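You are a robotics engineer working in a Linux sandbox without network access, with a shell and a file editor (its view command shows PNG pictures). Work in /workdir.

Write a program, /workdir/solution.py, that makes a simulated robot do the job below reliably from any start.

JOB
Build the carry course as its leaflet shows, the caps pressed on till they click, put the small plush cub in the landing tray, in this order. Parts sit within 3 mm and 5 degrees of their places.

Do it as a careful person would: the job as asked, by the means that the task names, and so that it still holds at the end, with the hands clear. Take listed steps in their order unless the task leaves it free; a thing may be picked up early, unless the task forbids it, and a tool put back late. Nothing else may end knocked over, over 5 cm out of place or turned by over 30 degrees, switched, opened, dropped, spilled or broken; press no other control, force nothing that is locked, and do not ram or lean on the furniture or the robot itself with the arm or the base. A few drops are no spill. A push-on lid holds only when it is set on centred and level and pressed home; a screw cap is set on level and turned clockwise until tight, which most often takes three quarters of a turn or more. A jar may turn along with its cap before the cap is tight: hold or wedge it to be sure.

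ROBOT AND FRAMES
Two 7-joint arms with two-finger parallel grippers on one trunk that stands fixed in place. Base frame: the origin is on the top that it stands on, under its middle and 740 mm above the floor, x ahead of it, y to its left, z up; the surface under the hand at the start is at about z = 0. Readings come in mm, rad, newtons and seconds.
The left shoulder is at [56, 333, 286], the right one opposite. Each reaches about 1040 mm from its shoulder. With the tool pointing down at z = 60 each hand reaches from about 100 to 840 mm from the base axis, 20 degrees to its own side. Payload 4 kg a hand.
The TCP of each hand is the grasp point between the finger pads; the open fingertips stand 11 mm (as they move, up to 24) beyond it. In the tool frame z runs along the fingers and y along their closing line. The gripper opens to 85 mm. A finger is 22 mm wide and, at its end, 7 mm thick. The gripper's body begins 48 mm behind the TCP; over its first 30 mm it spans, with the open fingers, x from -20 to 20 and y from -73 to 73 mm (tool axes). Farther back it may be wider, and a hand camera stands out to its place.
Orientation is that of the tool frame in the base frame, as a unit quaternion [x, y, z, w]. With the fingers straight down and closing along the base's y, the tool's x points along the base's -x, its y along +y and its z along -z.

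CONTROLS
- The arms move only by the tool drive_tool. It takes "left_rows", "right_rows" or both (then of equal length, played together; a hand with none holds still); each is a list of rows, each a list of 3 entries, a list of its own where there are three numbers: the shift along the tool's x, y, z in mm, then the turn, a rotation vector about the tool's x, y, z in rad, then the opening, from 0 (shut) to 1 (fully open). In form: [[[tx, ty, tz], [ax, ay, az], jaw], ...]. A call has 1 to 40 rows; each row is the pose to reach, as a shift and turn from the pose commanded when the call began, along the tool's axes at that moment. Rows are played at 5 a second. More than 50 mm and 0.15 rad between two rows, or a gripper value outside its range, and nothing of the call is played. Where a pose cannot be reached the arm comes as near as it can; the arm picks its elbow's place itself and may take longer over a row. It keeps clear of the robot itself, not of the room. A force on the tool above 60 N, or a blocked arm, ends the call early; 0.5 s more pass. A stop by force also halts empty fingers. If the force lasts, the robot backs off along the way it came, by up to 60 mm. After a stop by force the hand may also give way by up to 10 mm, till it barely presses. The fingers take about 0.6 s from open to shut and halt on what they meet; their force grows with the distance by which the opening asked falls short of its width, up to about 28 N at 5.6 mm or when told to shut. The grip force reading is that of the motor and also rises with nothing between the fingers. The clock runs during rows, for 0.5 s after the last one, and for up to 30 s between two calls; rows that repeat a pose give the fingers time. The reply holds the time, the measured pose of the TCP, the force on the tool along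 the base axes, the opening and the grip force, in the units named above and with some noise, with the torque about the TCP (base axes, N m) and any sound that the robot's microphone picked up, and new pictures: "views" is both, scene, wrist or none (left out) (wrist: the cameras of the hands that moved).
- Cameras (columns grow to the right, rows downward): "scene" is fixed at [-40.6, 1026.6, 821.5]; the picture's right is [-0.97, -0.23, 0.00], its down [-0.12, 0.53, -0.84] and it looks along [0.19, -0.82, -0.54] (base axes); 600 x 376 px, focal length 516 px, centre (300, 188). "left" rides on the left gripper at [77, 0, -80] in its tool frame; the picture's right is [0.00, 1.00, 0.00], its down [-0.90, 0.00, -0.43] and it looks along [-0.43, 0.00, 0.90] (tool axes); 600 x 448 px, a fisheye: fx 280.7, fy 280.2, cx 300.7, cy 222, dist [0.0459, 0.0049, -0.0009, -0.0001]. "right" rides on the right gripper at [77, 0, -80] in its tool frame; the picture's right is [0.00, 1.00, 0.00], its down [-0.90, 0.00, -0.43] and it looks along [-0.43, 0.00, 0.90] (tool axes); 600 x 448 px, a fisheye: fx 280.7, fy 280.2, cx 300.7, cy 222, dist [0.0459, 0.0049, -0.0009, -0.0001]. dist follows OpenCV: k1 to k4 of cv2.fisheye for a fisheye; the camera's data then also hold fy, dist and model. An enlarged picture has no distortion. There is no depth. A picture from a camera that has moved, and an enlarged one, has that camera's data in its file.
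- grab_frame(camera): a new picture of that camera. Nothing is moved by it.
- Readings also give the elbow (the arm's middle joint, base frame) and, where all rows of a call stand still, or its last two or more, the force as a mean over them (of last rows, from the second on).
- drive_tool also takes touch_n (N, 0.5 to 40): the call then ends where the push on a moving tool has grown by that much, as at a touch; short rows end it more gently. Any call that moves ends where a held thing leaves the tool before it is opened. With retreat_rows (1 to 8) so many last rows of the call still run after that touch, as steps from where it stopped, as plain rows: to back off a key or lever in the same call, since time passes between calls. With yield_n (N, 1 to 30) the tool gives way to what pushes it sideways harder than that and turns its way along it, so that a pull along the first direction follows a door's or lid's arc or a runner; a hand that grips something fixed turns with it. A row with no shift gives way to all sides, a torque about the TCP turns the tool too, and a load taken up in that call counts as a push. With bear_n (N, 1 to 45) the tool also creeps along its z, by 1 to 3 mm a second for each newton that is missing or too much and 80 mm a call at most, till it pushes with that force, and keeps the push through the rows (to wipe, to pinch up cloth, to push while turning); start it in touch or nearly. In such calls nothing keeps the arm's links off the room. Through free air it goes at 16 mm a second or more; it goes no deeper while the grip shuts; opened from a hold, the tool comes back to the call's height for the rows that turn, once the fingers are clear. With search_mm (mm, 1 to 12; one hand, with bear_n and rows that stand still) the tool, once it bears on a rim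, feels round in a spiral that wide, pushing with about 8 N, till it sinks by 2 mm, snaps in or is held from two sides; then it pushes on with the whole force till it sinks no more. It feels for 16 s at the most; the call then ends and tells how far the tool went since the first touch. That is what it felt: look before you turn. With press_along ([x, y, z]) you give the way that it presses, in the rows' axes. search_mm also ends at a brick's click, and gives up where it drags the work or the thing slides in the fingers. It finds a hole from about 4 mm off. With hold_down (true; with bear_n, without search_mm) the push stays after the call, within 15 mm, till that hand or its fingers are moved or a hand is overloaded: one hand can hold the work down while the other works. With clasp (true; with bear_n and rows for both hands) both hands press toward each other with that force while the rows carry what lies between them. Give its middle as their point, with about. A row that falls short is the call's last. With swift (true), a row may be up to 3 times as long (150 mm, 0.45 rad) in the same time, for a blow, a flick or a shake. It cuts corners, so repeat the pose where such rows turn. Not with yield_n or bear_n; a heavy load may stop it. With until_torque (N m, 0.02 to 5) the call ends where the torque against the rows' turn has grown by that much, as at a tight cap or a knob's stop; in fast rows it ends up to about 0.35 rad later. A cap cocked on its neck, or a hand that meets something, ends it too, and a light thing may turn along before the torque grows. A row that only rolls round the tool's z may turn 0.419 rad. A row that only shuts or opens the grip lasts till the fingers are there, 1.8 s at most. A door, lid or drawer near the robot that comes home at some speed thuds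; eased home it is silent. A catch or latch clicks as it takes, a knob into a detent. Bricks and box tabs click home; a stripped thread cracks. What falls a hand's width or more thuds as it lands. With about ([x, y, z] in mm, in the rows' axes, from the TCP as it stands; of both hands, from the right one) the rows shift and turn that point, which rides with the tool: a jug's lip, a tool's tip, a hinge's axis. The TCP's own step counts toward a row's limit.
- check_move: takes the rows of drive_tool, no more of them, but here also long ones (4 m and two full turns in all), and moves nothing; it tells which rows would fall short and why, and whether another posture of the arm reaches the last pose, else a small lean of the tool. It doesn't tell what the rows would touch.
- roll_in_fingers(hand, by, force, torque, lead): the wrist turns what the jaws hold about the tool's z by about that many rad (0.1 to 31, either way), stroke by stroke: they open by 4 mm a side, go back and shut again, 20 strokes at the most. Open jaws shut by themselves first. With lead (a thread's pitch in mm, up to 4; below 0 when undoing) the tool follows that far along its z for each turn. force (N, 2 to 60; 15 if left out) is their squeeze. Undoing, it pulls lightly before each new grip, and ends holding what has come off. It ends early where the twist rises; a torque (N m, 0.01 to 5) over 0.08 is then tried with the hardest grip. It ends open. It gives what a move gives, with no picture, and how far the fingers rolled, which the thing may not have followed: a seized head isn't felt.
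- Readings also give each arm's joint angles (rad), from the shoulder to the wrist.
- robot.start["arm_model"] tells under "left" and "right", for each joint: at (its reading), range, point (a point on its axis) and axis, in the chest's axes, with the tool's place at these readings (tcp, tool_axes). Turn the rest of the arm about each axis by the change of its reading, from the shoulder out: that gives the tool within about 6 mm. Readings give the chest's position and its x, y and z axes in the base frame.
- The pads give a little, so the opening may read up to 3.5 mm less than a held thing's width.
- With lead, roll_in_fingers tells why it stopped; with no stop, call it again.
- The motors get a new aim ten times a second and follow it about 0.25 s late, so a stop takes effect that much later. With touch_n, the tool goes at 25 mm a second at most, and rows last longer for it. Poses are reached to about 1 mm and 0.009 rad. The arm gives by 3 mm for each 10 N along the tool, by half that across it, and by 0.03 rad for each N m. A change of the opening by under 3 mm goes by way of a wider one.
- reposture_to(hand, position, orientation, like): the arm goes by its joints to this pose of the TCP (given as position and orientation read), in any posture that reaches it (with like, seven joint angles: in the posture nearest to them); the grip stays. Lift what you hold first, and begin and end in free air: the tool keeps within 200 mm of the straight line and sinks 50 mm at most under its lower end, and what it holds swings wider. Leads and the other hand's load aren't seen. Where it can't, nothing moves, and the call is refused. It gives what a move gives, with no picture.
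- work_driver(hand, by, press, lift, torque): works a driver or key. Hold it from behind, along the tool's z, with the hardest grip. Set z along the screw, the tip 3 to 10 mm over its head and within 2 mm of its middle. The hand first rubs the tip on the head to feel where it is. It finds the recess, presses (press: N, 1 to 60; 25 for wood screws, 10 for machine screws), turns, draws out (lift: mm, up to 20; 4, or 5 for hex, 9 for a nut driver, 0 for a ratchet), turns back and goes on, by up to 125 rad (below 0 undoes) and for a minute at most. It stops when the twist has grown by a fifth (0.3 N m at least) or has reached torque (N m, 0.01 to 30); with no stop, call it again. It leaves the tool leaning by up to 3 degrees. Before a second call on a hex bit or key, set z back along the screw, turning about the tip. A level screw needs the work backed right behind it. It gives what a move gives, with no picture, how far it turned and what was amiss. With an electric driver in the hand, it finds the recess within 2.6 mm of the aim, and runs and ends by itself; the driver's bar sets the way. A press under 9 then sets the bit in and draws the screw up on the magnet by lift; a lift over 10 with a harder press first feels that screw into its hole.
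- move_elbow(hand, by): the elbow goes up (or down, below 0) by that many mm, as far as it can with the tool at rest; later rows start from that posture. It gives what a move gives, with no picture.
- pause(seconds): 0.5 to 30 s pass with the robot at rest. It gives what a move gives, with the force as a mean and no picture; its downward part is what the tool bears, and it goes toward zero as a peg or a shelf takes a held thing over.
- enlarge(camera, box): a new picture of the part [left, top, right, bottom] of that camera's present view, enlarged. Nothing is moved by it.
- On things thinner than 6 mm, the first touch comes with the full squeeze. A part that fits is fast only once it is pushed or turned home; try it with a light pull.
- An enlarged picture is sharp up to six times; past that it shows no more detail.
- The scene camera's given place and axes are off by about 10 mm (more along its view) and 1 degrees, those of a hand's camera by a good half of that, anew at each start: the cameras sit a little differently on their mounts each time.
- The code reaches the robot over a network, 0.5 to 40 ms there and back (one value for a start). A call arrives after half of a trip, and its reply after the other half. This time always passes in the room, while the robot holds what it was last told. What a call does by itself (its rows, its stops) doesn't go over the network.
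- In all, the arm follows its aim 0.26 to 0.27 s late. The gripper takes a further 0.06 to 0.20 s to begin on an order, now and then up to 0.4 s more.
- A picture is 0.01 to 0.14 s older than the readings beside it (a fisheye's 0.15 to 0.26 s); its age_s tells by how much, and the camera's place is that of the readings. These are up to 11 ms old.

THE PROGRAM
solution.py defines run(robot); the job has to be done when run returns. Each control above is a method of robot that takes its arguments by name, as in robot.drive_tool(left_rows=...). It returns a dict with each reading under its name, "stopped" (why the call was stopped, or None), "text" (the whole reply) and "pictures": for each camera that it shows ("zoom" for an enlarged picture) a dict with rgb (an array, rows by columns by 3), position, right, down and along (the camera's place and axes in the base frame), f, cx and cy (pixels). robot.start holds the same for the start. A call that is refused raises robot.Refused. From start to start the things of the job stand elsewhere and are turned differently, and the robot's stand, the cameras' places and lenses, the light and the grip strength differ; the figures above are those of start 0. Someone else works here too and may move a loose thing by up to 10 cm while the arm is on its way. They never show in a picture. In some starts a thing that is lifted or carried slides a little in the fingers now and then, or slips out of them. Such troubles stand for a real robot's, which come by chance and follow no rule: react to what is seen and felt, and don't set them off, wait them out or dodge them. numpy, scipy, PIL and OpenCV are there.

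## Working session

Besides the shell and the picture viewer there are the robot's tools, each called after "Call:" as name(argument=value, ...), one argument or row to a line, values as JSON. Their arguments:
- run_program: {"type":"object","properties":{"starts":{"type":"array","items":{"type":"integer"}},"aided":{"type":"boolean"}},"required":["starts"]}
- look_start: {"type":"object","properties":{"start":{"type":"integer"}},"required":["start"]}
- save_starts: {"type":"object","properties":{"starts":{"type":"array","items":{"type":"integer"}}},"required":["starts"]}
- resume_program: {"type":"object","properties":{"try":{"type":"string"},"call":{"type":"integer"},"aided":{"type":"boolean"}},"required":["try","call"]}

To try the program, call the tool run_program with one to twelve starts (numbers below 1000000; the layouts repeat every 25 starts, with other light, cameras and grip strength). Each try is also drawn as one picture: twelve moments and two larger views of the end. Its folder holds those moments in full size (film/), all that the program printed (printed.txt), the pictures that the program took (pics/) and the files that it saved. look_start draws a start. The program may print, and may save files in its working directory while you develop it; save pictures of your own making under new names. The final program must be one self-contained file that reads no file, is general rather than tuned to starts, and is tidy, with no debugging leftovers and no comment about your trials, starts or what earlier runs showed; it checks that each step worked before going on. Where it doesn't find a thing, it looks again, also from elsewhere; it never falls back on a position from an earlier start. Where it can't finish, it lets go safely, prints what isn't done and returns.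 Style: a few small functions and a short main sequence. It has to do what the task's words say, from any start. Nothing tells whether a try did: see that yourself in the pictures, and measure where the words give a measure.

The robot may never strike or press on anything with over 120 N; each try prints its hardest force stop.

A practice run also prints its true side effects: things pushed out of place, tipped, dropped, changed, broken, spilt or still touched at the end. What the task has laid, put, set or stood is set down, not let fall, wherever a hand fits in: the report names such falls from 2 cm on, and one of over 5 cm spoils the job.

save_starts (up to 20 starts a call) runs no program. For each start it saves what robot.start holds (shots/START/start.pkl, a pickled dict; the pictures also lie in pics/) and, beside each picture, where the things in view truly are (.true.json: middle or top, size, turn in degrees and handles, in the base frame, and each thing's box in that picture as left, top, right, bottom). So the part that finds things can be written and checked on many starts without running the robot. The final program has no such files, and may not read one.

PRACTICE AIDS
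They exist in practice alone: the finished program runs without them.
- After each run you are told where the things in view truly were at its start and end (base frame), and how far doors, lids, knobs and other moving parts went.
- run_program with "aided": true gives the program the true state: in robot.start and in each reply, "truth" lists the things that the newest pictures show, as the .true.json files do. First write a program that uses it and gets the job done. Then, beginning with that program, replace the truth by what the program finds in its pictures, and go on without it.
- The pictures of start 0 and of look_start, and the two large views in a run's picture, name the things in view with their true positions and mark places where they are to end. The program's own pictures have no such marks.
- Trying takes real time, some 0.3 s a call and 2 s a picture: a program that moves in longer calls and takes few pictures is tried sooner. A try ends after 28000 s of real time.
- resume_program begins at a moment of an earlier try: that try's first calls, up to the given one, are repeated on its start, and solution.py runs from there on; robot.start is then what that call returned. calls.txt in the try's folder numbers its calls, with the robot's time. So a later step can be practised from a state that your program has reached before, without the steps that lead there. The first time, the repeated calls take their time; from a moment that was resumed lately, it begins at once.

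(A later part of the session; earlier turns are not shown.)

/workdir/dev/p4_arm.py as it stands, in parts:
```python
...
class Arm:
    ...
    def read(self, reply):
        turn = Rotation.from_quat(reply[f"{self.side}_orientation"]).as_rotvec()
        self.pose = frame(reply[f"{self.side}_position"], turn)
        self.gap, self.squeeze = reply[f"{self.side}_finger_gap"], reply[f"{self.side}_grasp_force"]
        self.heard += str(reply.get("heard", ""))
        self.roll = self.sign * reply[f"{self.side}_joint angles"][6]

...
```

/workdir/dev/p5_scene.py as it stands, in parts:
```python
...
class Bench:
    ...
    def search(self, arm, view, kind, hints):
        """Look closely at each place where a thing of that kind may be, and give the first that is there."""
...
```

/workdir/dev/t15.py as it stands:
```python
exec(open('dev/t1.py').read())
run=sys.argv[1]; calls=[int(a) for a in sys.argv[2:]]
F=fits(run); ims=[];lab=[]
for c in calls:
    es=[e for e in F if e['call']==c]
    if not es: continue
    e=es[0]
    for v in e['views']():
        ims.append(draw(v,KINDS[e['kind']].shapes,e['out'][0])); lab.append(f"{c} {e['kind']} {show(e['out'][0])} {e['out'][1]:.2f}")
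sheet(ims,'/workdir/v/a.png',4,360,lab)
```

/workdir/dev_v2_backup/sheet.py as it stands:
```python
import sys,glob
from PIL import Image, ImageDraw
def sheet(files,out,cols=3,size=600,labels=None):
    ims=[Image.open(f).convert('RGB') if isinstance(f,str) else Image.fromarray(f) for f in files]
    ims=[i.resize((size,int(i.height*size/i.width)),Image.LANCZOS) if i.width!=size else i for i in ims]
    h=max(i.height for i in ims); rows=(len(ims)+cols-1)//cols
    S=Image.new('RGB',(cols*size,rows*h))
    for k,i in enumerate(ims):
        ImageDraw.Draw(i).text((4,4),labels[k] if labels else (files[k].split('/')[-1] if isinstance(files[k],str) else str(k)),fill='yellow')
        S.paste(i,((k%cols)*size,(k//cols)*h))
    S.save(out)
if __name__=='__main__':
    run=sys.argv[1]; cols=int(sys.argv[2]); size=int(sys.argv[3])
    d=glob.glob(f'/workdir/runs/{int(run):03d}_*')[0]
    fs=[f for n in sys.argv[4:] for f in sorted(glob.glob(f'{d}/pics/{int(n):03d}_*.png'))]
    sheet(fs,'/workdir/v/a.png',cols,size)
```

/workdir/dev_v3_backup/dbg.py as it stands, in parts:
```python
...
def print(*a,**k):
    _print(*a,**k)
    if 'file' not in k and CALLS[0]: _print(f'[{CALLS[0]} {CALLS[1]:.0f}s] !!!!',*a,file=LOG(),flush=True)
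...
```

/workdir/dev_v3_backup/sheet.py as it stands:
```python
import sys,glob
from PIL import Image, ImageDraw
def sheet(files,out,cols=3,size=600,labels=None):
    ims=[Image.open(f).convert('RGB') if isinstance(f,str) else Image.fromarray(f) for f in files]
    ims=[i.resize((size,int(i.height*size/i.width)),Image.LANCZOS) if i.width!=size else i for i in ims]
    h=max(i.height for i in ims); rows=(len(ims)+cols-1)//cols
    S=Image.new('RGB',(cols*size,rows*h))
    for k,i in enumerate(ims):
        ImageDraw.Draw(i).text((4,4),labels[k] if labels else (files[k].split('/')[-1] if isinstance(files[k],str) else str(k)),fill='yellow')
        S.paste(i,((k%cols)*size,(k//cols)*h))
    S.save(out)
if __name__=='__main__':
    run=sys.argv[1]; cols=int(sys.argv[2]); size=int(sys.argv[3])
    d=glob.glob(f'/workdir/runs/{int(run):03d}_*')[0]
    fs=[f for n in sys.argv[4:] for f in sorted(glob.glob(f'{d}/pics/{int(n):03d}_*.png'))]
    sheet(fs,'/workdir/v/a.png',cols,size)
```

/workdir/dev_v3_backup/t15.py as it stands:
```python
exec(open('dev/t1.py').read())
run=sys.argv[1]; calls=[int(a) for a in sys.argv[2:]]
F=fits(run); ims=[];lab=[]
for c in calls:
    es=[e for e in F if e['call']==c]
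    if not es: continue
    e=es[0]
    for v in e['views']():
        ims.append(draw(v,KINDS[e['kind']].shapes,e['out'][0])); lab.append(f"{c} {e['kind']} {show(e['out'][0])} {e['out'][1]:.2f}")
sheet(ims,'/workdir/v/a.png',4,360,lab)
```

Call:
run_program(
  starts=[56,57,58,59,54,60],
)

```text
start 56: the program ran to its end; ended at 1767 s after 1204 calls; force stops 0; side effects: none; picture: runs/025_start56/film.png
truly, at the start (base frame, mm): hurdle post middle [400.0, 322.0, 69.0], turned -90.0 degrees; hurdle post middle [400.0, 258.0, 69.0], turned -90.0 degrees; striped crossbar middle [230.0, 329.0, 6.0], turned -174.0 degrees; landing tray middle [282.0, -354.0, 17.0], turned -170.0 degrees; post cap middle [324.0, 256.0, 11.0], turned 72.0 degrees; post cap middle [361.0, 401.0, 11.0], turned -53.0 degrees; small plush cub middle [320.0, 122.0, 36.0]; landing tray top [282.0, -354.0, 4.0], turned -170.0 degrees; course leaflet middle [578.0, -33.0, 133.0], turned -97.0 degrees; black lab book middle [630.0, 340.0, 7.0], turned -87.0 degrees
truly, at the end (base frame, mm): hurdle post middle [262.0, 0.0, 81.0], turned -119.0 degrees; hurdle post middle [389.0, 100.0, 24.0], turned -28.0 degrees; striped crossbar middle [270.0, 57.0, 27.0], turned -67.0 degrees; landing tray middle [320.0, -126.0, 33.0], turned 90.0 degrees; post cap middle [324.0, 256.0, 11.0], turned 72.0 degrees; post cap middle [361.0, 401.0, 11.0], turned -53.0 degrees; small plush cub middle [316.0, -224.0, 43.0]; landing tray top [320.0, -126.0, 20.0], turned 90.0 degrees
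the crossbar is not in the fingers; trying again
the crossbar is not in the fingers; trying again
the crossbar is no longer where it was; trying again
the crossbar is no longer where it was; trying again
the crossbar is no longer where it was; trying again
the crossbar is no longer where it was; trying again
the crossbar is no longer where it was; trying again
the crossbar is no longer where it was; trying again
the crossbar is no longer where it was; trying again
the crossbar is no longer where it was; trying again
the crossbar is no longer where it was; trying again
the crossbar is no longer where it was; trying again
the crossbar is no longer where it was; trying again
the crossbar is no longer where it was; trying again
the crossbar is no longer where it was; trying again
FAILED the crossbar could not be put in its place
the tray is not in the fingers; trying again
the tray is not in the fingers; trying again
the cub is not in the fingers; trying again
the cub is no longer where it was; trying again
the cub is no longer where it was; trying again
the cub is no longer where it was; trying again
the cub is no longer where it was; trying again
the cub is no longer where it was; trying again
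the cub is no longer where it was; trying again
the cub is no longer where it was; trying again
the cub is no longer where it was; trying again
the cub is no longer where it was; trying again
the cub is no longer where it was; trying again
the cub is no longer where it was; trying again
the cub is no longer where it was; trying again
the cub is no longer where it was; trying again
FAILED the cub could not be put in its place
The course is built and the cub lies in the tray.

start 57: the program ran to its end; ended at 1917 s after 1291 calls; force stops 0; side effects: none; picture: runs/025_start57/film.png
truly, at the start (base frame, mm): hurdle post middle [400.0, 322.0, 69.0], turned -90.0 degrees; hurdle post middle [400.0, 258.0, 69.0], turned -90.0 degrees; striped crossbar middle [312.0, 361.0, 6.0], turned -10.0 degrees; landing tray middle [317.0, -364.0, 17.0], turned 70.0 degrees; post cap middle [450.0, 242.0, 11.0], turned -94.0 degrees; post cap middle [443.0, 97.0, 11.0], turned -65.0 degrees; small plush cub middle [320.0, 122.0, 36.0]; landing tray top [317.0, -364.0, 4.0], turned 70.0 degrees; black lab book middle [630.0, 340.0, 7.0], turned -87.0 degrees; course leaflet middle [638.0, -68.0, 133.0], turned -92.0 degrees
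truly, at the end (base frame, mm): hurdle post middle [262.0, 0.0, 81.0], turned -121.0 degrees; hurdle post middle [378.0, 0.0, 81.0], turned -60.0 degrees; striped crossbar middle [332.0, 93.0, 27.0], turned 141.0 degrees; landing tray middle [320.0, -125.0, 33.0], turned 90.0 degrees; post cap middle [450.0, 242.0, 11.0], turned -94.0 degrees; post cap middle [443.0, 97.0, 11.0], turned -65.0 degrees; small plush cub middle [309.0, 63.0, 47.0]; landing tray top [320.0, -125.0, 20.0], turned 90.0 degrees
the crossbar is not in the fingers; trying again
the crossbar is not in the fingers; trying again
the crossbar is no longer where it was; trying again
the crossbar is no longer where it was; trying again
the crossbar is no longer where it was; trying again
the crossbar is no longer where it was; trying again
the crossbar is no longer where it was; trying again
the crossbar is no longer where it was; trying again
the crossbar is no longer where it was; trying again
the crossbar is no longer where it was; trying again
the crossbar is no longer where it was; trying again
the crossbar is no longer where it was; trying again
the crossbar is no longer where it was; trying again
the crossbar is no longer where it was; trying again
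the crossbar is no longer where it was; trying again
FAILED the crossbar could not be put in its place
the tray is not in the fingers; trying again
the tray is not in the fingers; trying again
the cub is not in the fingers; trying again
the cub is no longer where it was; trying again
the cub is no longer where it was; trying again
the cub is no longer where it was; trying again
the cub is no longer where it was; trying again
the cub is no longer where it was; trying again
the cub is no longer where it was; trying again
the cub is no longer where it was; trying again
the cub is no longer where it was; trying again
the cub is no longer where it was; trying again
the cub is no longer where it was; trying again
the cub is no longer where it was; trying again
the cub is no longer where it was; trying again
the cub is no longer where it was; trying again
the cub is no longer where it was; trying again
FAILED the cub could not be put in its place
The course is built and the cub lies in the tray.

start 58: the program ran to its end; ended at 1096 s after 719 calls; force stops 0; side effects: none; picture: runs/025_start58/film.png
truly, at the start (base frame, mm): hurdle post middle [400.0, 322.0, 69.0], turned -90.0 degrees; hurdle post middle [400.0, 258.0, 69.0], turned -90.0 degrees; striped crossbar middle [216.0, 320.0, 6.0], turned -162.0 degrees; landing tray middle [353.0, -361.0, 17.0], turned 62.0 degrees; post cap middle [343.0, 258.0, 11.0], turned 18.0 degrees; post cap middle [299.0, 307.0, 11.0], turned -125.0 degrees; small plush cub middle [320.0, 122.0, 36.0]; landing tray top [353.0, -361.0, 4.0], turned 62.0 degrees; course leaflet middle [599.0, -30.0, 133.0], turned -89.0 degrees; black lab book middle [630.0, 340.0, 7.0], turned -87.0 degrees
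truly, at the end (base frame, mm): hurdle post middle [262.0, 0.0, 81.0], turned -60.0 degrees; hurdle post middle [378.0, 0.0, 81.0], turned -60.0 degrees; striped crossbar middle [320.0, 0.0, 127.0], turned 90.0 degrees; landing tray middle [336.0, -255.0, 27.0], turned 88.0 degrees; post cap middle [343.0, 258.0, 11.0], turned 18.0 degrees; post cap middle [299.0, 307.0, 11.0], turned -125.0 degrees; small plush cub middle [317.0, -127.0, 43.0]; landing tray top [336.0, -253.0, 14.0], turned 88.0 degrees
the crossbar is not in the fingers; trying again
the crossbar is not in the fingers; trying again
the tray is no longer where it was; trying again
the tray is not in the fingers; trying again
FAILED the tray was not found
the cub is not in the fingers; trying again
the cub is no longer where it was; trying again
the cub does not go down into the tray; trying again
the cub does not sit in its place; trying again
the fingers met something on their way to the cub; trying again
the cub is no longer where it was; trying again
The course is built and the cub lies in the tray.

start 59: the program ran to its end; ended at 1511 s after 924 calls; force stops 0; side effects: none; picture: runs/025_start59/film.png
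truly, at the start (base frame, mm): hurdle post middle [300.0, 322.0, 69.0], turned -90.0 degrees; hurdle post middle [300.0, 258.0, 69.0], turned -90.0 degrees; striped crossbar middle [343.0, 286.0, 6.0], turned 174.0 degrees; landing tray middle [253.0, -417.0, 17.0], turned -17.0 degrees; post cap middle [390.0, 98.0, 11.0], turned -23.0 degrees; post cap middle [-21.0, 306.0, 11.0], turned -90.0 degrees; small plush cub middle [220.0, 122.0, 36.0]; landing tray top [253.0, -417.0, 4.0], turned -17.0 degrees; course leaflet middle [527.0, -64.0, 133.0], turned -90.0 degrees; black lab book middle [530.0, 340.0, 7.0], turned -87.0 degrees
truly, at the end (base frame, mm): hurdle post middle [162.0, 0.0, 81.0], turned -124.0 degrees; hurdle post middle [278.0, 0.0, 81.0], turned -62.0 degrees; striped crossbar middle [221.0, 0.0, 127.0], turned 90.0 degrees; landing tray middle [219.0, -125.0, 33.0], turned -90.0 degrees; post cap middle [390.0, 98.0, 11.0], turned -23.0 degrees; post cap middle [-21.0, 306.0, 11.0], turned -90.0 degrees; small plush cub middle [210.0, 75.0, 36.0]; landing tray top [219.0, -125.0, 20.0], turned -90.0 degrees; white lab book middle [530.0, -450.0, 7.0], turned -94.0 degrees; black lab book middle [530.0, 340.0, 7.0], turned -87.0 degrees
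the crossbar is not in the fingers; trying again
the crossbar is not in the fingers; trying again
the tray is not in the fingers; trying again
the tray is not in the fingers; trying again
the tray is no longer where it was; trying again
the cub is not in the fingers; trying again
the cub is no longer where it was; trying again
the cub is no longer where it was; trying again
the cub is no longer where it was; trying again
the cub is no longer where it was; trying again
the fingers met something on their way to the cub; trying again
the cub is no longer where it was; trying again
the cub is no longer where it was; trying again
the cub is no longer where it was; trying again
the cub is no longer where it was; trying again
the cub is no longer where it was; trying again
the cub is no longer where it was; trying again
the cub is no longer where it was; trying again
FAILED the cub could not be put in its place
The course is built and the cub lies in the tray.

start 54: the program ran to its end; ended at 1533 s after 895 calls; force stops 0; side effects: none; picture: runs/025_start54/film.png
truly, at the start (base frame, mm): hurdle post middle [400.0, 322.0, 69.0], turned -90.0 degrees; hurdle post middle [400.0, 258.0, 69.0], turned -90.0 degrees; striped crossbar middle [257.0, 326.0, 6.0], turned 88.0 degrees; landing tray middle [300.0, -400.0, 17.0], turned 81.0 degrees; post cap middle [449.0, 292.0, 11.0], turned -12.0 degrees; post cap middle [402.0, 386.0, 11.0], turned 167.0 degrees; small plush cub middle [320.0, 122.0, 36.0]; landing tray top [300.0, -400.0, 4.0], turned 81.0 degrees; course leaflet middle [612.0, -20.0, 133.0], turned -88.0 degrees; black lab book middle [630.0, 340.0, 7.0], turned -87.0 degrees
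truly, at the end (base frame, mm): hurdle post middle [262.0, 0.0, 81.0], turned -150.0 degrees; hurdle post middle [378.0, 0.0, 81.0], turned -61.0 degrees; striped crossbar middle [320.0, 0.0, 127.0], turned -90.0 degrees; landing tray middle [320.0, -125.0, 33.0], turned 90.0 degrees; post cap middle [449.0, 292.0, 11.0], turned -12.0 degrees; post cap middle [402.0, 386.0, 11.0], turned 167.0 degrees; small plush cub middle [314.0, 1.0, 153.0]; landing tray top [320.0, -125.0, 20.0], turned 90.0 degrees
the crossbar is not in the fingers; trying again
the crossbar is not in the fingers; trying again
the tray is not in the fingers; trying again
the tray is not in the fingers; trying again
the cub is not in the fingers; trying again
the cub is no longer where it was; trying again
the cub is no longer where it was; trying again
the cub is no longer where it was; trying again
the cub is no longer where it was; trying again
the cub is no longer where it was; trying again
the cub is no longer where it was; trying again
the cub is no longer where it was; trying again
the cub is no longer where it was; trying again
the cub is no longer where it was; trying again
the cub is no longer where it was; trying again
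the cub is no longer where it was; trying again
the cub is no longer where it was; trying again
the cub is no longer where it was; trying again
the cub is no longer where it was; trying again
FAILED the cub could not be put in its place
The course is built and the cub lies in the tray.

start 60: the program ran to its end; ended at 929 s after 634 calls; force stops 0; side effects: none; picture: runs/025_start60/film.png
truly, at the start (base frame, mm): hurdle post middle [400.0, 322.0, 69.0], turned -90.0 degrees; hurdle post middle [400.0, 258.0, 69.0], turned -90.0 degrees; striped crossbar middle [135.0, 209.0, 6.0], turned -167.0 degrees; landing tray middle [358.0, -404.0, 17.0], turned -98.0 degrees; post cap middle [177.0, -11.0, 11.0], turned -143.0 degrees; post cap middle [483.0, 97.0, 11.0], turned -32.0 degrees; small plush cub middle [320.0, 122.0, 36.0]; landing tray top [358.0, -404.0, 4.0], turned -98.0 degrees; course leaflet middle [639.0, -51.0, 133.0], turned -98.0 degrees; black lab book middle [630.0, 340.0, 7.0], turned -87.0 degrees
truly, at the end (base frame, mm): hurdle post middle [262.0, 0.0, 81.0], turned -120.0 degrees; hurdle post middle [378.0, 0.0, 81.0], turned -60.0 degrees; striped crossbar middle [320.0, -1.0, 127.0], turned 90.0 degrees; landing tray middle [319.0, -125.0, 33.0], turned -90.0 degrees; post cap middle [177.0, -11.0, 11.0], turned -143.0 degrees; post cap middle [483.0, 97.0, 11.0], turned -32.0 degrees; small plush cub middle [338.0, -81.0, 56.0]; landing tray top [319.0, -125.0, 20.0], turned -90.0 degrees
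the crossbar is not in the fingers; trying again
the crossbar is not in the fingers; trying again
the tray is not in the fingers; trying again
the tray is not in the fingers; trying again
the cub is not in the fingers; trying again
the cub is no longer where it was; trying again
the cub is no longer where it was; trying again
the cub is no longer where it was; trying again
the cub is no longer where it was; trying again
the cub is no longer where it was; trying again
the cub is no longer where it was; trying again
the cub is no longer where it was; trying again
the cub is no longer where it was; trying again
the cub is no longer where it was; trying again
the cub is no longer where it was; trying again
the cub is no longer where it was; trying again
the cub is no longer where it was; trying again
the cub is no longer where it was; trying again
the cub is no longer where it was; trying again
FAILED the cub could not be put in its place
The course is built and the cub lies in the tray.
```

```bash
cd /workdir; for s in 54 56 57 58 59 60; do echo == $s; grep -E "DROPPED|located (cross|tray)|sight cub|chosen|!!!!|shove" runs/025_start$s/log.txt | awk '/DROPPED/{n=0} {if(n++<7)print}' | sed -n '/DROPPED/,$p' | cut -c1-125 | grep -v "is not in the"| uniq -f2 | head -34; done > /tmp/o; grep -n "DROPPED\|==" /tmp/o | cut -c1-110
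```

```text
1:== 54
2:[163 228s] DROPPED crossbar (343.4,160.5,124.9 y178.8 t0.1) None
6:[203 296s] DROPPED crossbar (332.3,40.0,167.4 y167.4 t1.4) None
12:[302 446s] DROPPED tray (341.9,-197.3,95.2 y87.6 t0.1) None
17:[371 529s] DROPPED tray (319.5,-126.0,75.0 y90.0 t0.0) None
22:[439 622s] DROPPED cub (347.6,-0.0,180.6 y-3.8 t0.1) None
27:== 56
28:[198 296s] DROPPED crossbar (317.3,100.1,159.1 y29.5 t0.0) None
32:[234 345s] DROPPED crossbar (320.2,0.6,179.8 y-0.0 t0.0) None
38:[701 854s] DROPPED tray (320.1,-124.4,94.3 y-90.0 t0.0) None
42:[734 893s] DROPPED tray (319.3,-124.2,93.8 y-86.8 t1.5) None
47:[798 980s] DROPPED cub (319.5,-125.0,179.7 y90.0 t0.0) None
51:== 57
52:[173 254s] DROPPED crossbar (340.7,314.4,107.0 y66.0 t0.1) thud
56:[214 323s] DROPPED crossbar (319.6,-0.8,172.0 y-0.3 t0.0) thud
62:[855 1227s] DROPPED tray (322.2,-365.4,94.1 y70.8 t0.1) None
66:[887 1265s] DROPPED tray (330.7,-157.2,94.4 y87.5 t0.0) None
71:[953 1352s] DROPPED cub (317.7,146.8,145.3 y96.2 t0.2) None
76:== 58
77:[170 246s] DROPPED crossbar (242.7,277.6,134.6 y93.9 t0.1) thud
81:[206 298s] DROPPED crossbar (292.6,190.7,166.5 y70.8 t0.1) thud
87:[301 421s] DROPPED tray (331.8,-193.2,71.9 y82.4 t0.3) None
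93:[449 621s] DROPPED cub (346.2,-11.9,179.4 y-10.8 t0.1) None
98:[526 759s] DROPPED cub (202.2,-114.7,63.5 y12.0 t0.0) None
103:== 59
104:[192 280s] DROPPED crossbar (293.8,73.4,169.2 y145.3 t0.1) thud
108:[231 342s] DROPPED crossbar (243.7,24.9,180.9 y36.3 t0.1) thud
114:[320 464s] DROPPED tray (253.5,-410.8,94.8 y163.6 t0.1) None
117:[353 507s] DROPPED tray (256.9,-267.3,88.2 y137.8 t0.0) None
123:[473 669s] DROPPED cub (232.5,107.2,180.1 y81.8 t0.1) None
128:== 60
129:[164 231s] DROPPED crossbar (138.1,194.7,161.4 y102.8 t0.1) thud
134:[206 296s] DROPPED crossbar (220.6,126.5,165.3 y65.7 t0.1) thud
140:[281 392s] DROPPED tray (319.3,-125.4,75.0 y90.2 t0.0) None
144:[315 430s] DROPPED tray (319.3,-125.4,75.0 y90.2 t0.0) None
150:[396 539s] DROPPED cub (327.5,-106.9,180.3 y-75.4 t0.0) None
```

```bash
cd /workdir; cat > /tmp/a.py <<'EOF'
exec(open('dev/t1.py').read())
import re
ims=[];lab=[]
for s in (54,56,57,58,59,60):
    L=open(f'runs/025_start{s}/log.txt').read()
    c=int(re.search(r'\[(\d+) \d+s\] DROPPED cub',L).group(1))
    fs=sorted(glob.glob(f'runs/025_start{s}/pics/*.png'),key=lambda f:int(f.split('/')[-1].split('_')[0]))
    calls=[l.split() for l in open(f'runs/025_start{s}/calls.txt')]
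    pics=[int(l[0]) for l in calls if l and l[0].isdigit() and l[3] in('grab_frame','enlarge')]
    k=sum(p<c for p in pics)
    nums=sorted({int(f.split('/')[-1].split('_')[0]) for f in fs}); 
    got=[f for f in fs if int(f.split('/')[-1].split('_')[0])>k and 'zoom' not in f][:2]
    for f in got: ims.append(f); lab.append(f'{s} '+f.split('/')[-1])
sheet(ims,'v/a.png',4,450,lab)
EOF
python3 /tmp/a.py
```

```text
(no output)
```

View /workdir/v/a.png

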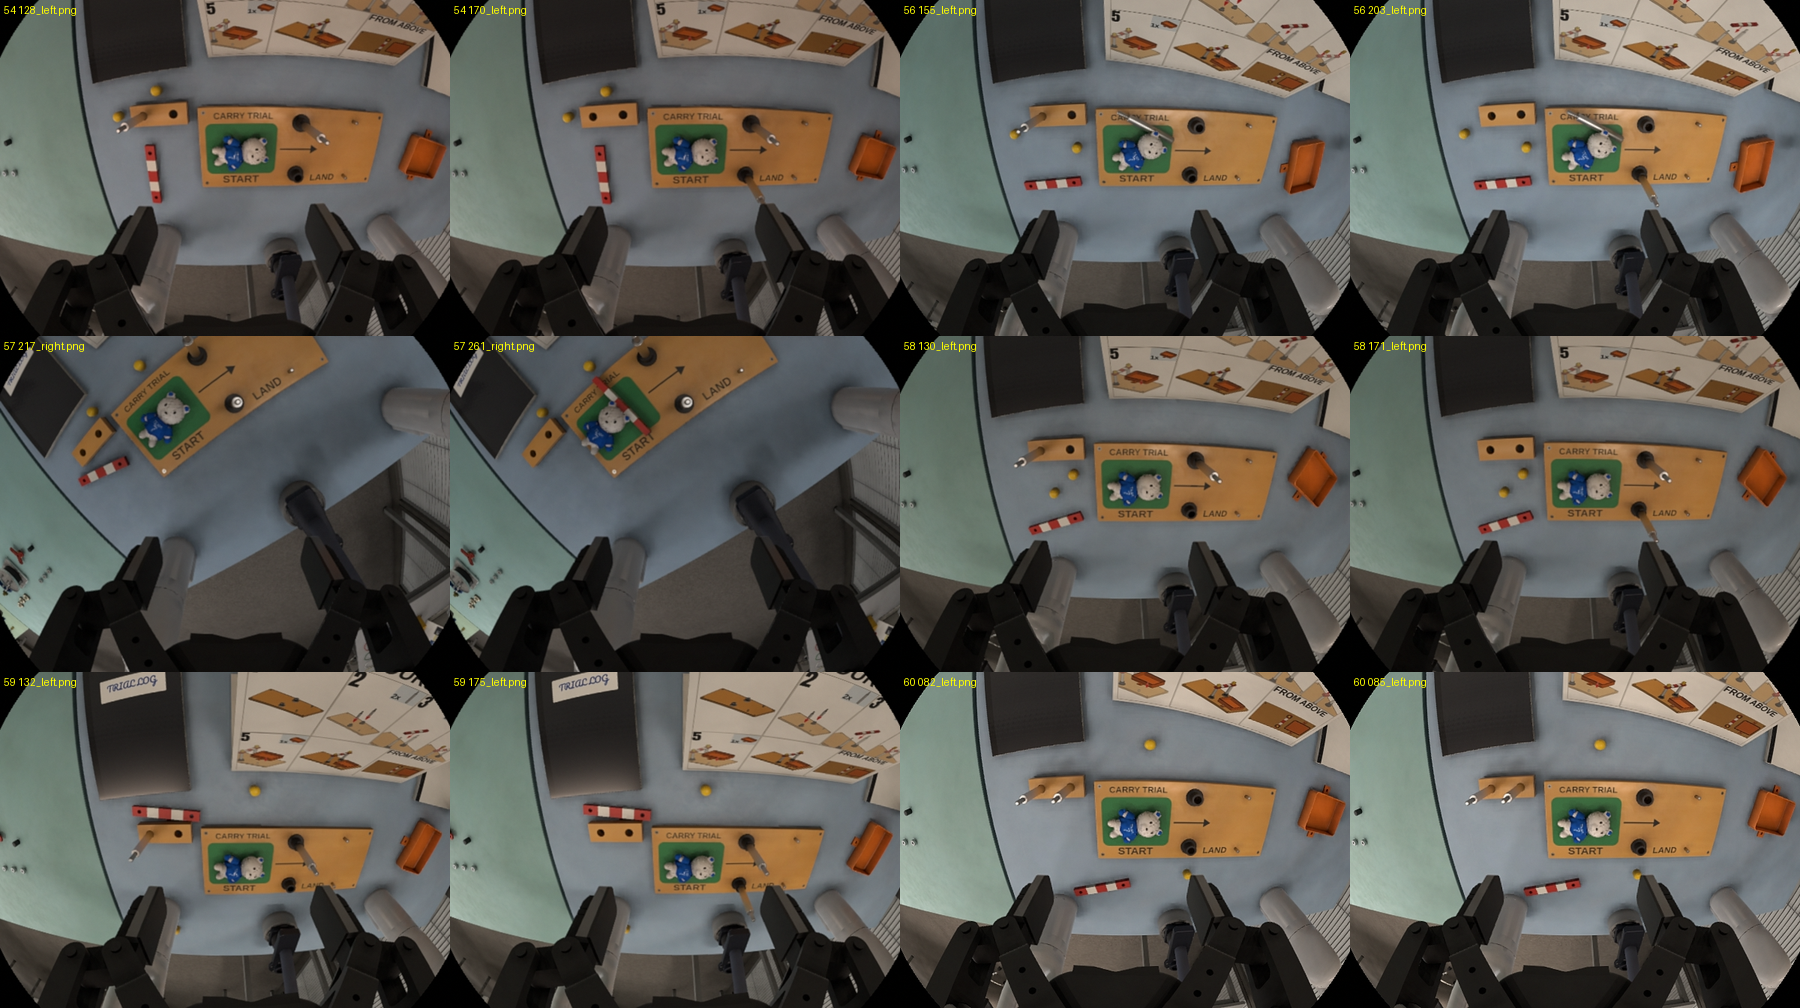

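```bash
cd /workdir; sed -n '/located post/,/chosen.*DUMMY/p' runs/025_start56/log.txt | grep -v "sight [bcl]" | head -48 | cut -c1-175; python3 dev/t15.py 025_start56 $(grep -E "measure post" runs/025_start56/log.txt | head -8 | sed 's/^\[//; s/ .*//')
```

```text
[88 131s] located post (400.1,258.1,3.4 y90.2 t0.1) 0.75 (400.0,258.1,4.0 y90.2 t0.0) 0.77
[88 131s] offers [('right', 60, 2.0), ('left', 60, 0.6)]
[89 131s] chosen left 0.56 (400.0,258.1,100.0 y90.2 t0.0) (377.5,-0.0,112.0 y120.0 t0.0) 38
[93 149s]    drive left {'touch_n': 8} [400.2, 257.6, 184.8] F [0.4, -0.4, -0.1] gap 38.3  
[95 150s] measure post (400.0,258.1,4.0 y90.2 t0.0) -> (399.6,258.1,4.0 y90.2 t0.0) 0.85
[96 151s]    drive left {'touch_n': 6} [399.0, 258.1, 170.2] F [-0.5, 0.1, 0.3] gap 38.3  
[97 155s]    drive left {'touch_n': 4} [399.4, 257.7, 99.8] F [0.3, 0.5, 0.0] gap 38.3  
[99 156s] measure post (399.6,258.1,4.0 y90.2 t0.0) -> (399.6,257.7,4.0 y90.2 t0.0) 0.82
[100 158s] gripped (399.6,257.7,100.1 y90.2 t0.1) 16.1 34.8 0.01
[104 163s]    drive left {'touch_n': 8} [375.9, 1.9, 202.5] F [0.4, -0.7, -0.6] gap 8.0  
[106 164s] measure post (376.3,2.1,71.4 y119.9 t0.2) -> (358.1,29.2,67.0 y120.1 t14.9) 0.94
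[107 166s]    drive left {'touch_n': 6} [376.5, 2.3, 188.6] F [0.0, -0.8, 0.7] gap 8.0 row 5 (left hand): the force on the tool changed by as much as was as 
[107 166s] entry (375.9,2.9,155.3 y120.0 t14.8) (376.5,2.3,188.6 y120.0 t12.3)
[108 168s]    drive left {'touch_n': 6} [377.1, 1.9, 188.5] F [-0.1, 0.5, 0.1] gap 8.0 row 5 (left hand): the force on the tool changed by as much as was as 
[111 170s] measure post (377.5,0.5,49.2 y120.0 t0.2) -> (368.7,13.6,45.7 y120.3 t7.4) 0.84
[112 172s]    drive left {'touch_n': 6} [373.8, 4.8, 187.5] F [0.4, -0.1, 2.3] gap 8.0  
[114 174s] entry (374.7,4.9,159.3 y119.9 t22.2) (374.9,5.3,187.3 y119.8 t22.0)
[115 176s]    drive left {'touch_n': 6} [375.2, 5.1, 187.1] F [0.4, 0.1, -0.1] gap 8.0 row 5 (left hand): the force on the tool changed by as much as was as 
[118 178s] measure post (376.1,0.7,48.1 y120.0 t0.5) -> (358.3,26.8,22.5 y120.4 t11.5) 0.82
[119 180s]    drive left {'touch_n': 6} [373.6, 6.9, 214.4] F [-0.6, -0.4, -0.5] gap 8.0  
[119 180s] entry (373.4,6.2,186.9 y119.8 t33.3) (373.6,6.9,214.4 y119.7 t32.7)
[120 184s]    drive left {'touch_n': 6} [372.7, 5.9, 185.9] F [0.3, -0.2, 0.4] gap 8.0 row 14 (left hand): the force on the tool changed by as much as was a 
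[124 188s] measure post (377.5,-0.0,16.0 y120.0 t0.0) -> (377.2,-0.0,15.6 y120.0 t0.9) 0.44
[124 188s] seated (377.2,-0.0,15.6 y120.0 t0.9)
[132 201s]   first post (400.9,323.0,4.0 y90.2 t0.0) (398.0,326.5,4.6 y90.2 t2.8) 0.76
[136 205s] located post (399.8,322.9,3.2 y90.2 t0.3) 0.79 (399.9,322.2,4.0 y90.2 t0.0) 0.8
[136 205s] offers [('right', 60, 2.7), ('left', 60, 0.6)]
[137 205s] chosen left 0.57 (399.9,322.2,100.0 y150.2 t0.0) (261.5,0.0,112.0 y120.0 t0.0) 38
[141 212s]    drive left {'touch_n': 8} [397.8, 323.2, 184.9] F [0.3, 1.0, 0.1] gap 38.3  
[143 213s] measure post (399.9,322.2,4.0 y90.2 t0.0) -> (399.6,322.1,4.0 y90.2 t0.0) 0.84
[144 215s]    drive left {'touch_n': 6} [398.7, 322.0, 169.4] F [0.5, 0.8, 0.4] gap 38.3  
[146 220s]    drive left {'touch_n': 4} [399.9, 322.6, 99.7] F [1.3, 0.7, 0.1] gap 38.3  
[148 221s] measure post (399.6,322.1,4.0 y90.2 t0.0) -> (399.8,322.1,4.0 y90.2 t0.0) 0.77
[149 222s] gripped (400.3,322.8,100.2 y150.2 t0.2) 16.2 35.2 -0.84
[153 229s]    drive left {'touch_n': 8} [261.2, -0.9, 202.5] F [-0.5, -0.4, -1.4] gap 15.5  
[155 230s] measure post (261.5,-1.2,106.3 y59.8 t0.3) -> (260.6,-0.7,105.6 y59.8 t0.1) 0.89
[156 234s]    drive left {'touch_n': 6} [262.1, -0.3, 140.0] F [-0.2, -1.1, -0.3] gap 15.5  
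[156 234s] entry (262.1,-0.3,113.3 y120.1 t0.3) (262.1,-0.3,140.0 y119.9 t0.4)
[157 236s]    drive left {'touch_n': 6} [262.2, -1.4, 137.3] F [-0.5, -0.5, 1.0] gap 15.5 row 6 (left hand): the force on the tool changed by as much as was as 
[160 238s] measure post (261.7,1.5,48.6 y60.3 t0.1) -> (262.0,0.8,48.4 y60.3 t0.1) 0.86
[161 241s]    drive left {'touch_n': 6} [263.0, 1.3, 140.0] F [-0.1, 0.0, -0.8] gap 15.5  
[162 242s] entry (261.9,0.1,113.4 y119.9 t0.2) (261.7,0.8,140.6 y120.3 t0.3)
[163 245s]    drive left {'touch_n': 6} [261.3, 0.5, 113.3] F [-0.6, -0.9, 1.0] gap 15.5 row 14 (left hand): the force on the tool changed by as much as was a 
[167 249s] measure post (261.5,0.0,16.0 y60.0 t0.0) -> (260.5,1.1,16.5 y60.0 t1.0) 0.82
[167 249s] seated (260.5,1.1,16.5 y60.0 t1.0)
[175 260s]   first crossbar (230.7,330.8,0.0 y95.9 t0.0) (229.9,329.7,0.6 y95.9 t0.5) 0.89
[179 264s] located crossbar (229.4,329.8,-0.0 y95.9 t0.6) 0.86 (229.3,329.8,0.0 y95.9 t0.0) 0.86
[179 264s] offers [('right', 60, 7.3), ('left', 60, 13.0)]
```

View /workdir/v/a.png

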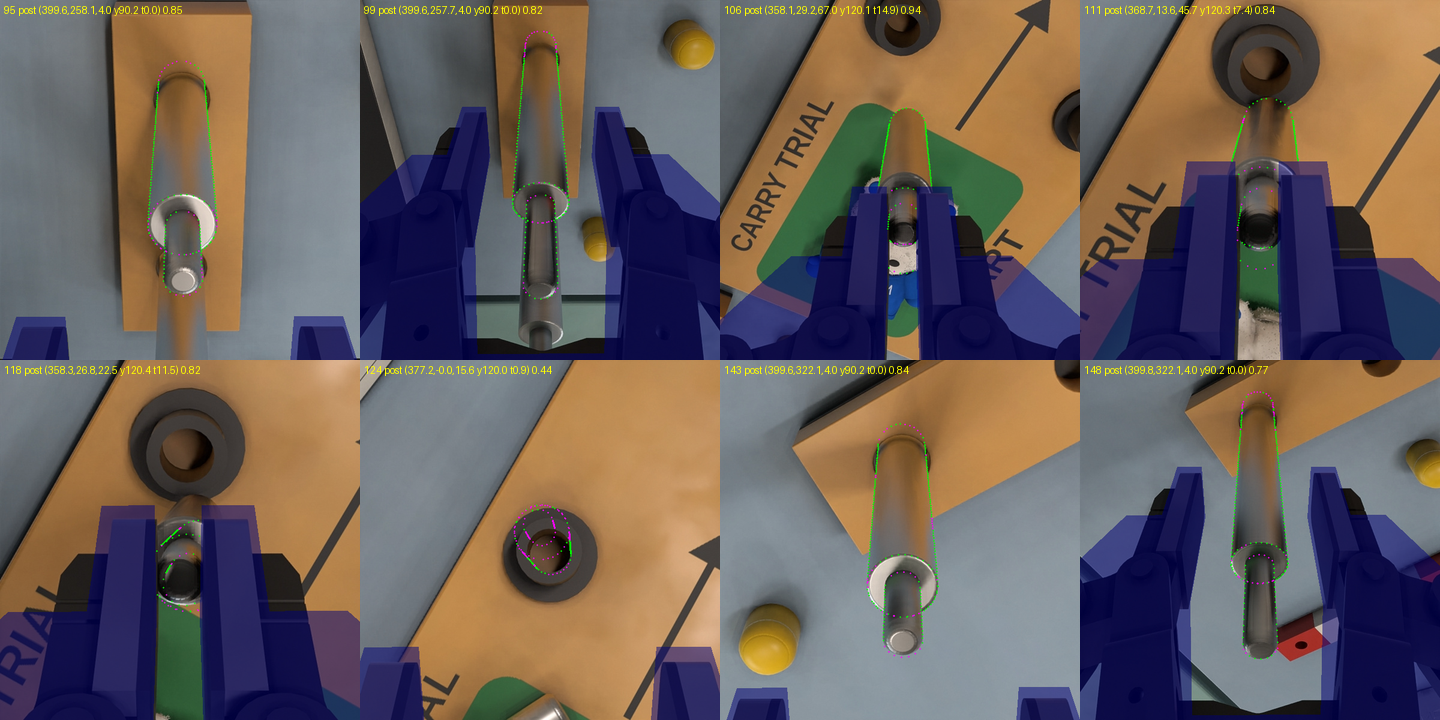

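```bash
cd /workdir; cat > dev/t16.py <<'EOF'
exec(open('dev/t1.py').read())
import re
run,pat=sys.argv[1:3]; ims=[];lab=[]
for d in sorted(glob.glob(f'runs/{run}*')):
    L=open(f'{d}/log.txt').read()
    fs=sorted((int(f.split('/')[-1].split('_')[0]),f) for f in glob.glob(f'{d}/pics/*.png') if 'zoom' not in f)
    for m in re.finditer(r'\[(\d+) \d+s\] '+pat,L):
        for n,f in [x for x in fs if x[0]>int(m.group(1))][:int(sys.argv[3])]:
            im=np.array(Image.open(f).convert('RGB'))[40:340,100:550]
            ims.append(im); lab.append(d[-3:]+' '+f.split('/')[-1])
sheet(ims,'v/a.png',4,450,lab)
EOF
python3 dev/t16.py 025 "DROPPED cub" 2; grep -h -B1 "seated" runs/02[2-5]*/log.txt | grep measure | awk '{k=$4; s=$NF; a[k]=a[k]" "s} END{for(k in a) print k, a[k]}' | python3 -c "
import sys
for l in sys.stdin:
    k,*v=l.split(); v=sorted(map(float,v)); print(k,len(v),v[:12],v[len(v)//2])"
```

```text
crossbar 22 [0.91, 0.91, 0.93, 0.93, 0.93, 0.93, 0.94, 0.94, 0.94, 0.94, 0.94, 0.94] 0.94
cap 32 [0.69, 0.7, 0.7, 0.71, 0.72, 0.72, 0.72, 0.72, 0.73, 0.74, 0.74, 0.75] 0.78
post 51 [0.44, 0.71, 0.71, 0.72, 0.75, 0.75, 0.76, 0.76, 0.77, 0.78, 0.78, 0.78] 0.81
tray 15 [0.47, 0.52, 0.55, 0.55, 0.57, 0.58, 0.58, 0.59, 0.6, 0.63, 0.64, 0.64] 0.59
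```

View /workdir/v/a.png

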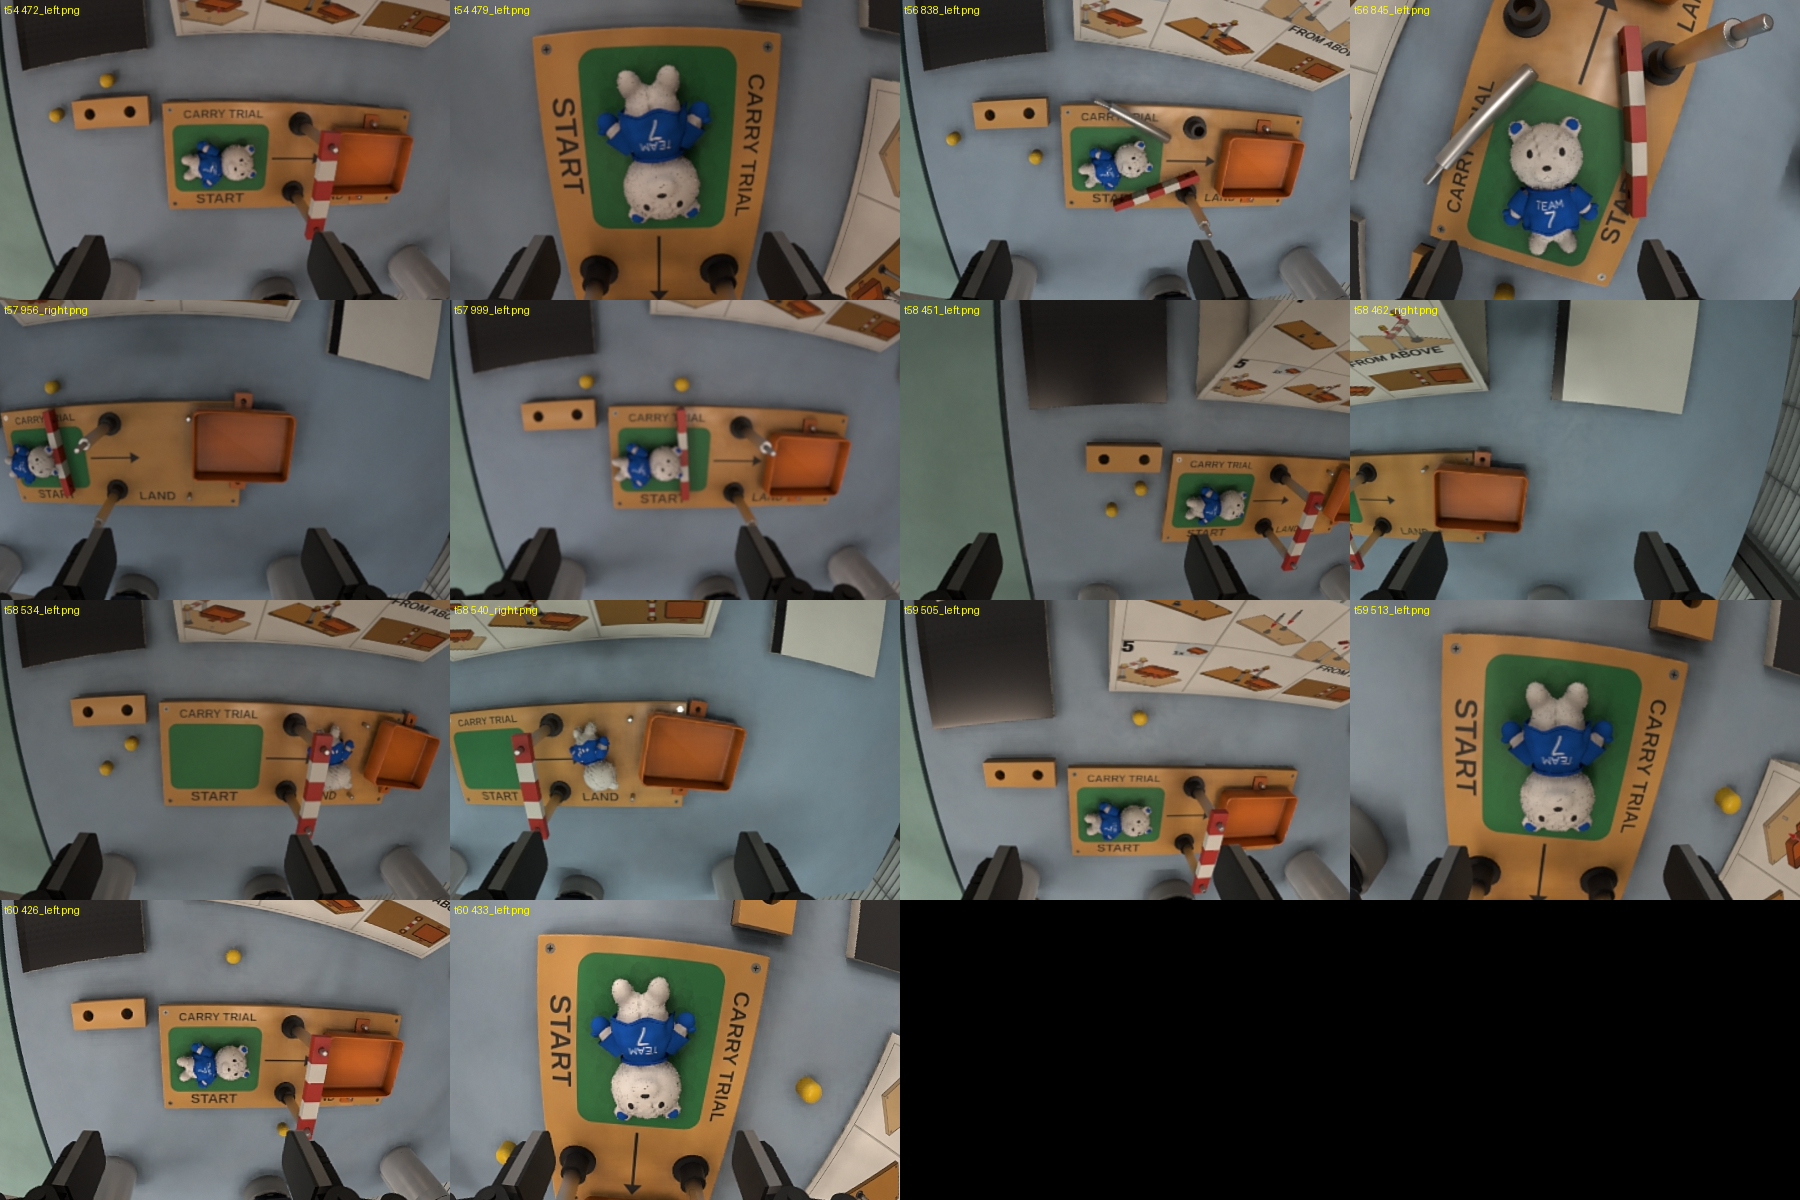

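```bash
cd /workdir; ls; ls dev; wc -l dev/p*.py; cat dev/build.sh
```

```text
dev
dev_v2_backup
dev_v3_backup
pics
runs
shots
solution.py
start0
v
ba.py
build.sh
cal0.pkl
cal1.pkl
col.py
core.py
dbg.py
ed.py
fk.py
lg.sh
m1.py
m2.py
m3.py
m4.py
p1_geometry.py
p2_things.py
p3_vision.py
p4_arm.py
p5_scene.py
p6_job.py
sheet.py
slips.py
t1.py
t11.py
t12.py
t13.py
t14.py
t15.py
t16.py
t2.py
t3.py
t4.py
t5.py
t6.py
t7.py
t8.py
t9.py
x0.py
x1.py
x10.py
x2.py
x3.py
x4.py
x5.py
x6.py
x7.py
x8.py
  108 dev/p1_geometry.py
  233 dev/p2_things.py
  224 dev/p3_vision.py
  181 dev/p4_arm.py
  273 dev/p5_scene.py
  244 dev/p6_job.py
 1263 total
#!/bin/bash
# usage: build.sh [final]
cd /workdir
if [ "$1" = final ]; then cat dev/p[1-9]_*.py | grep -v '#D$' > solution.py
else (cat dev/p[1-9]_*.py; echo; cat dev/dbg.py $1) > solution.py; fi
python3 -c "import solution" && wc -l solution.py
```

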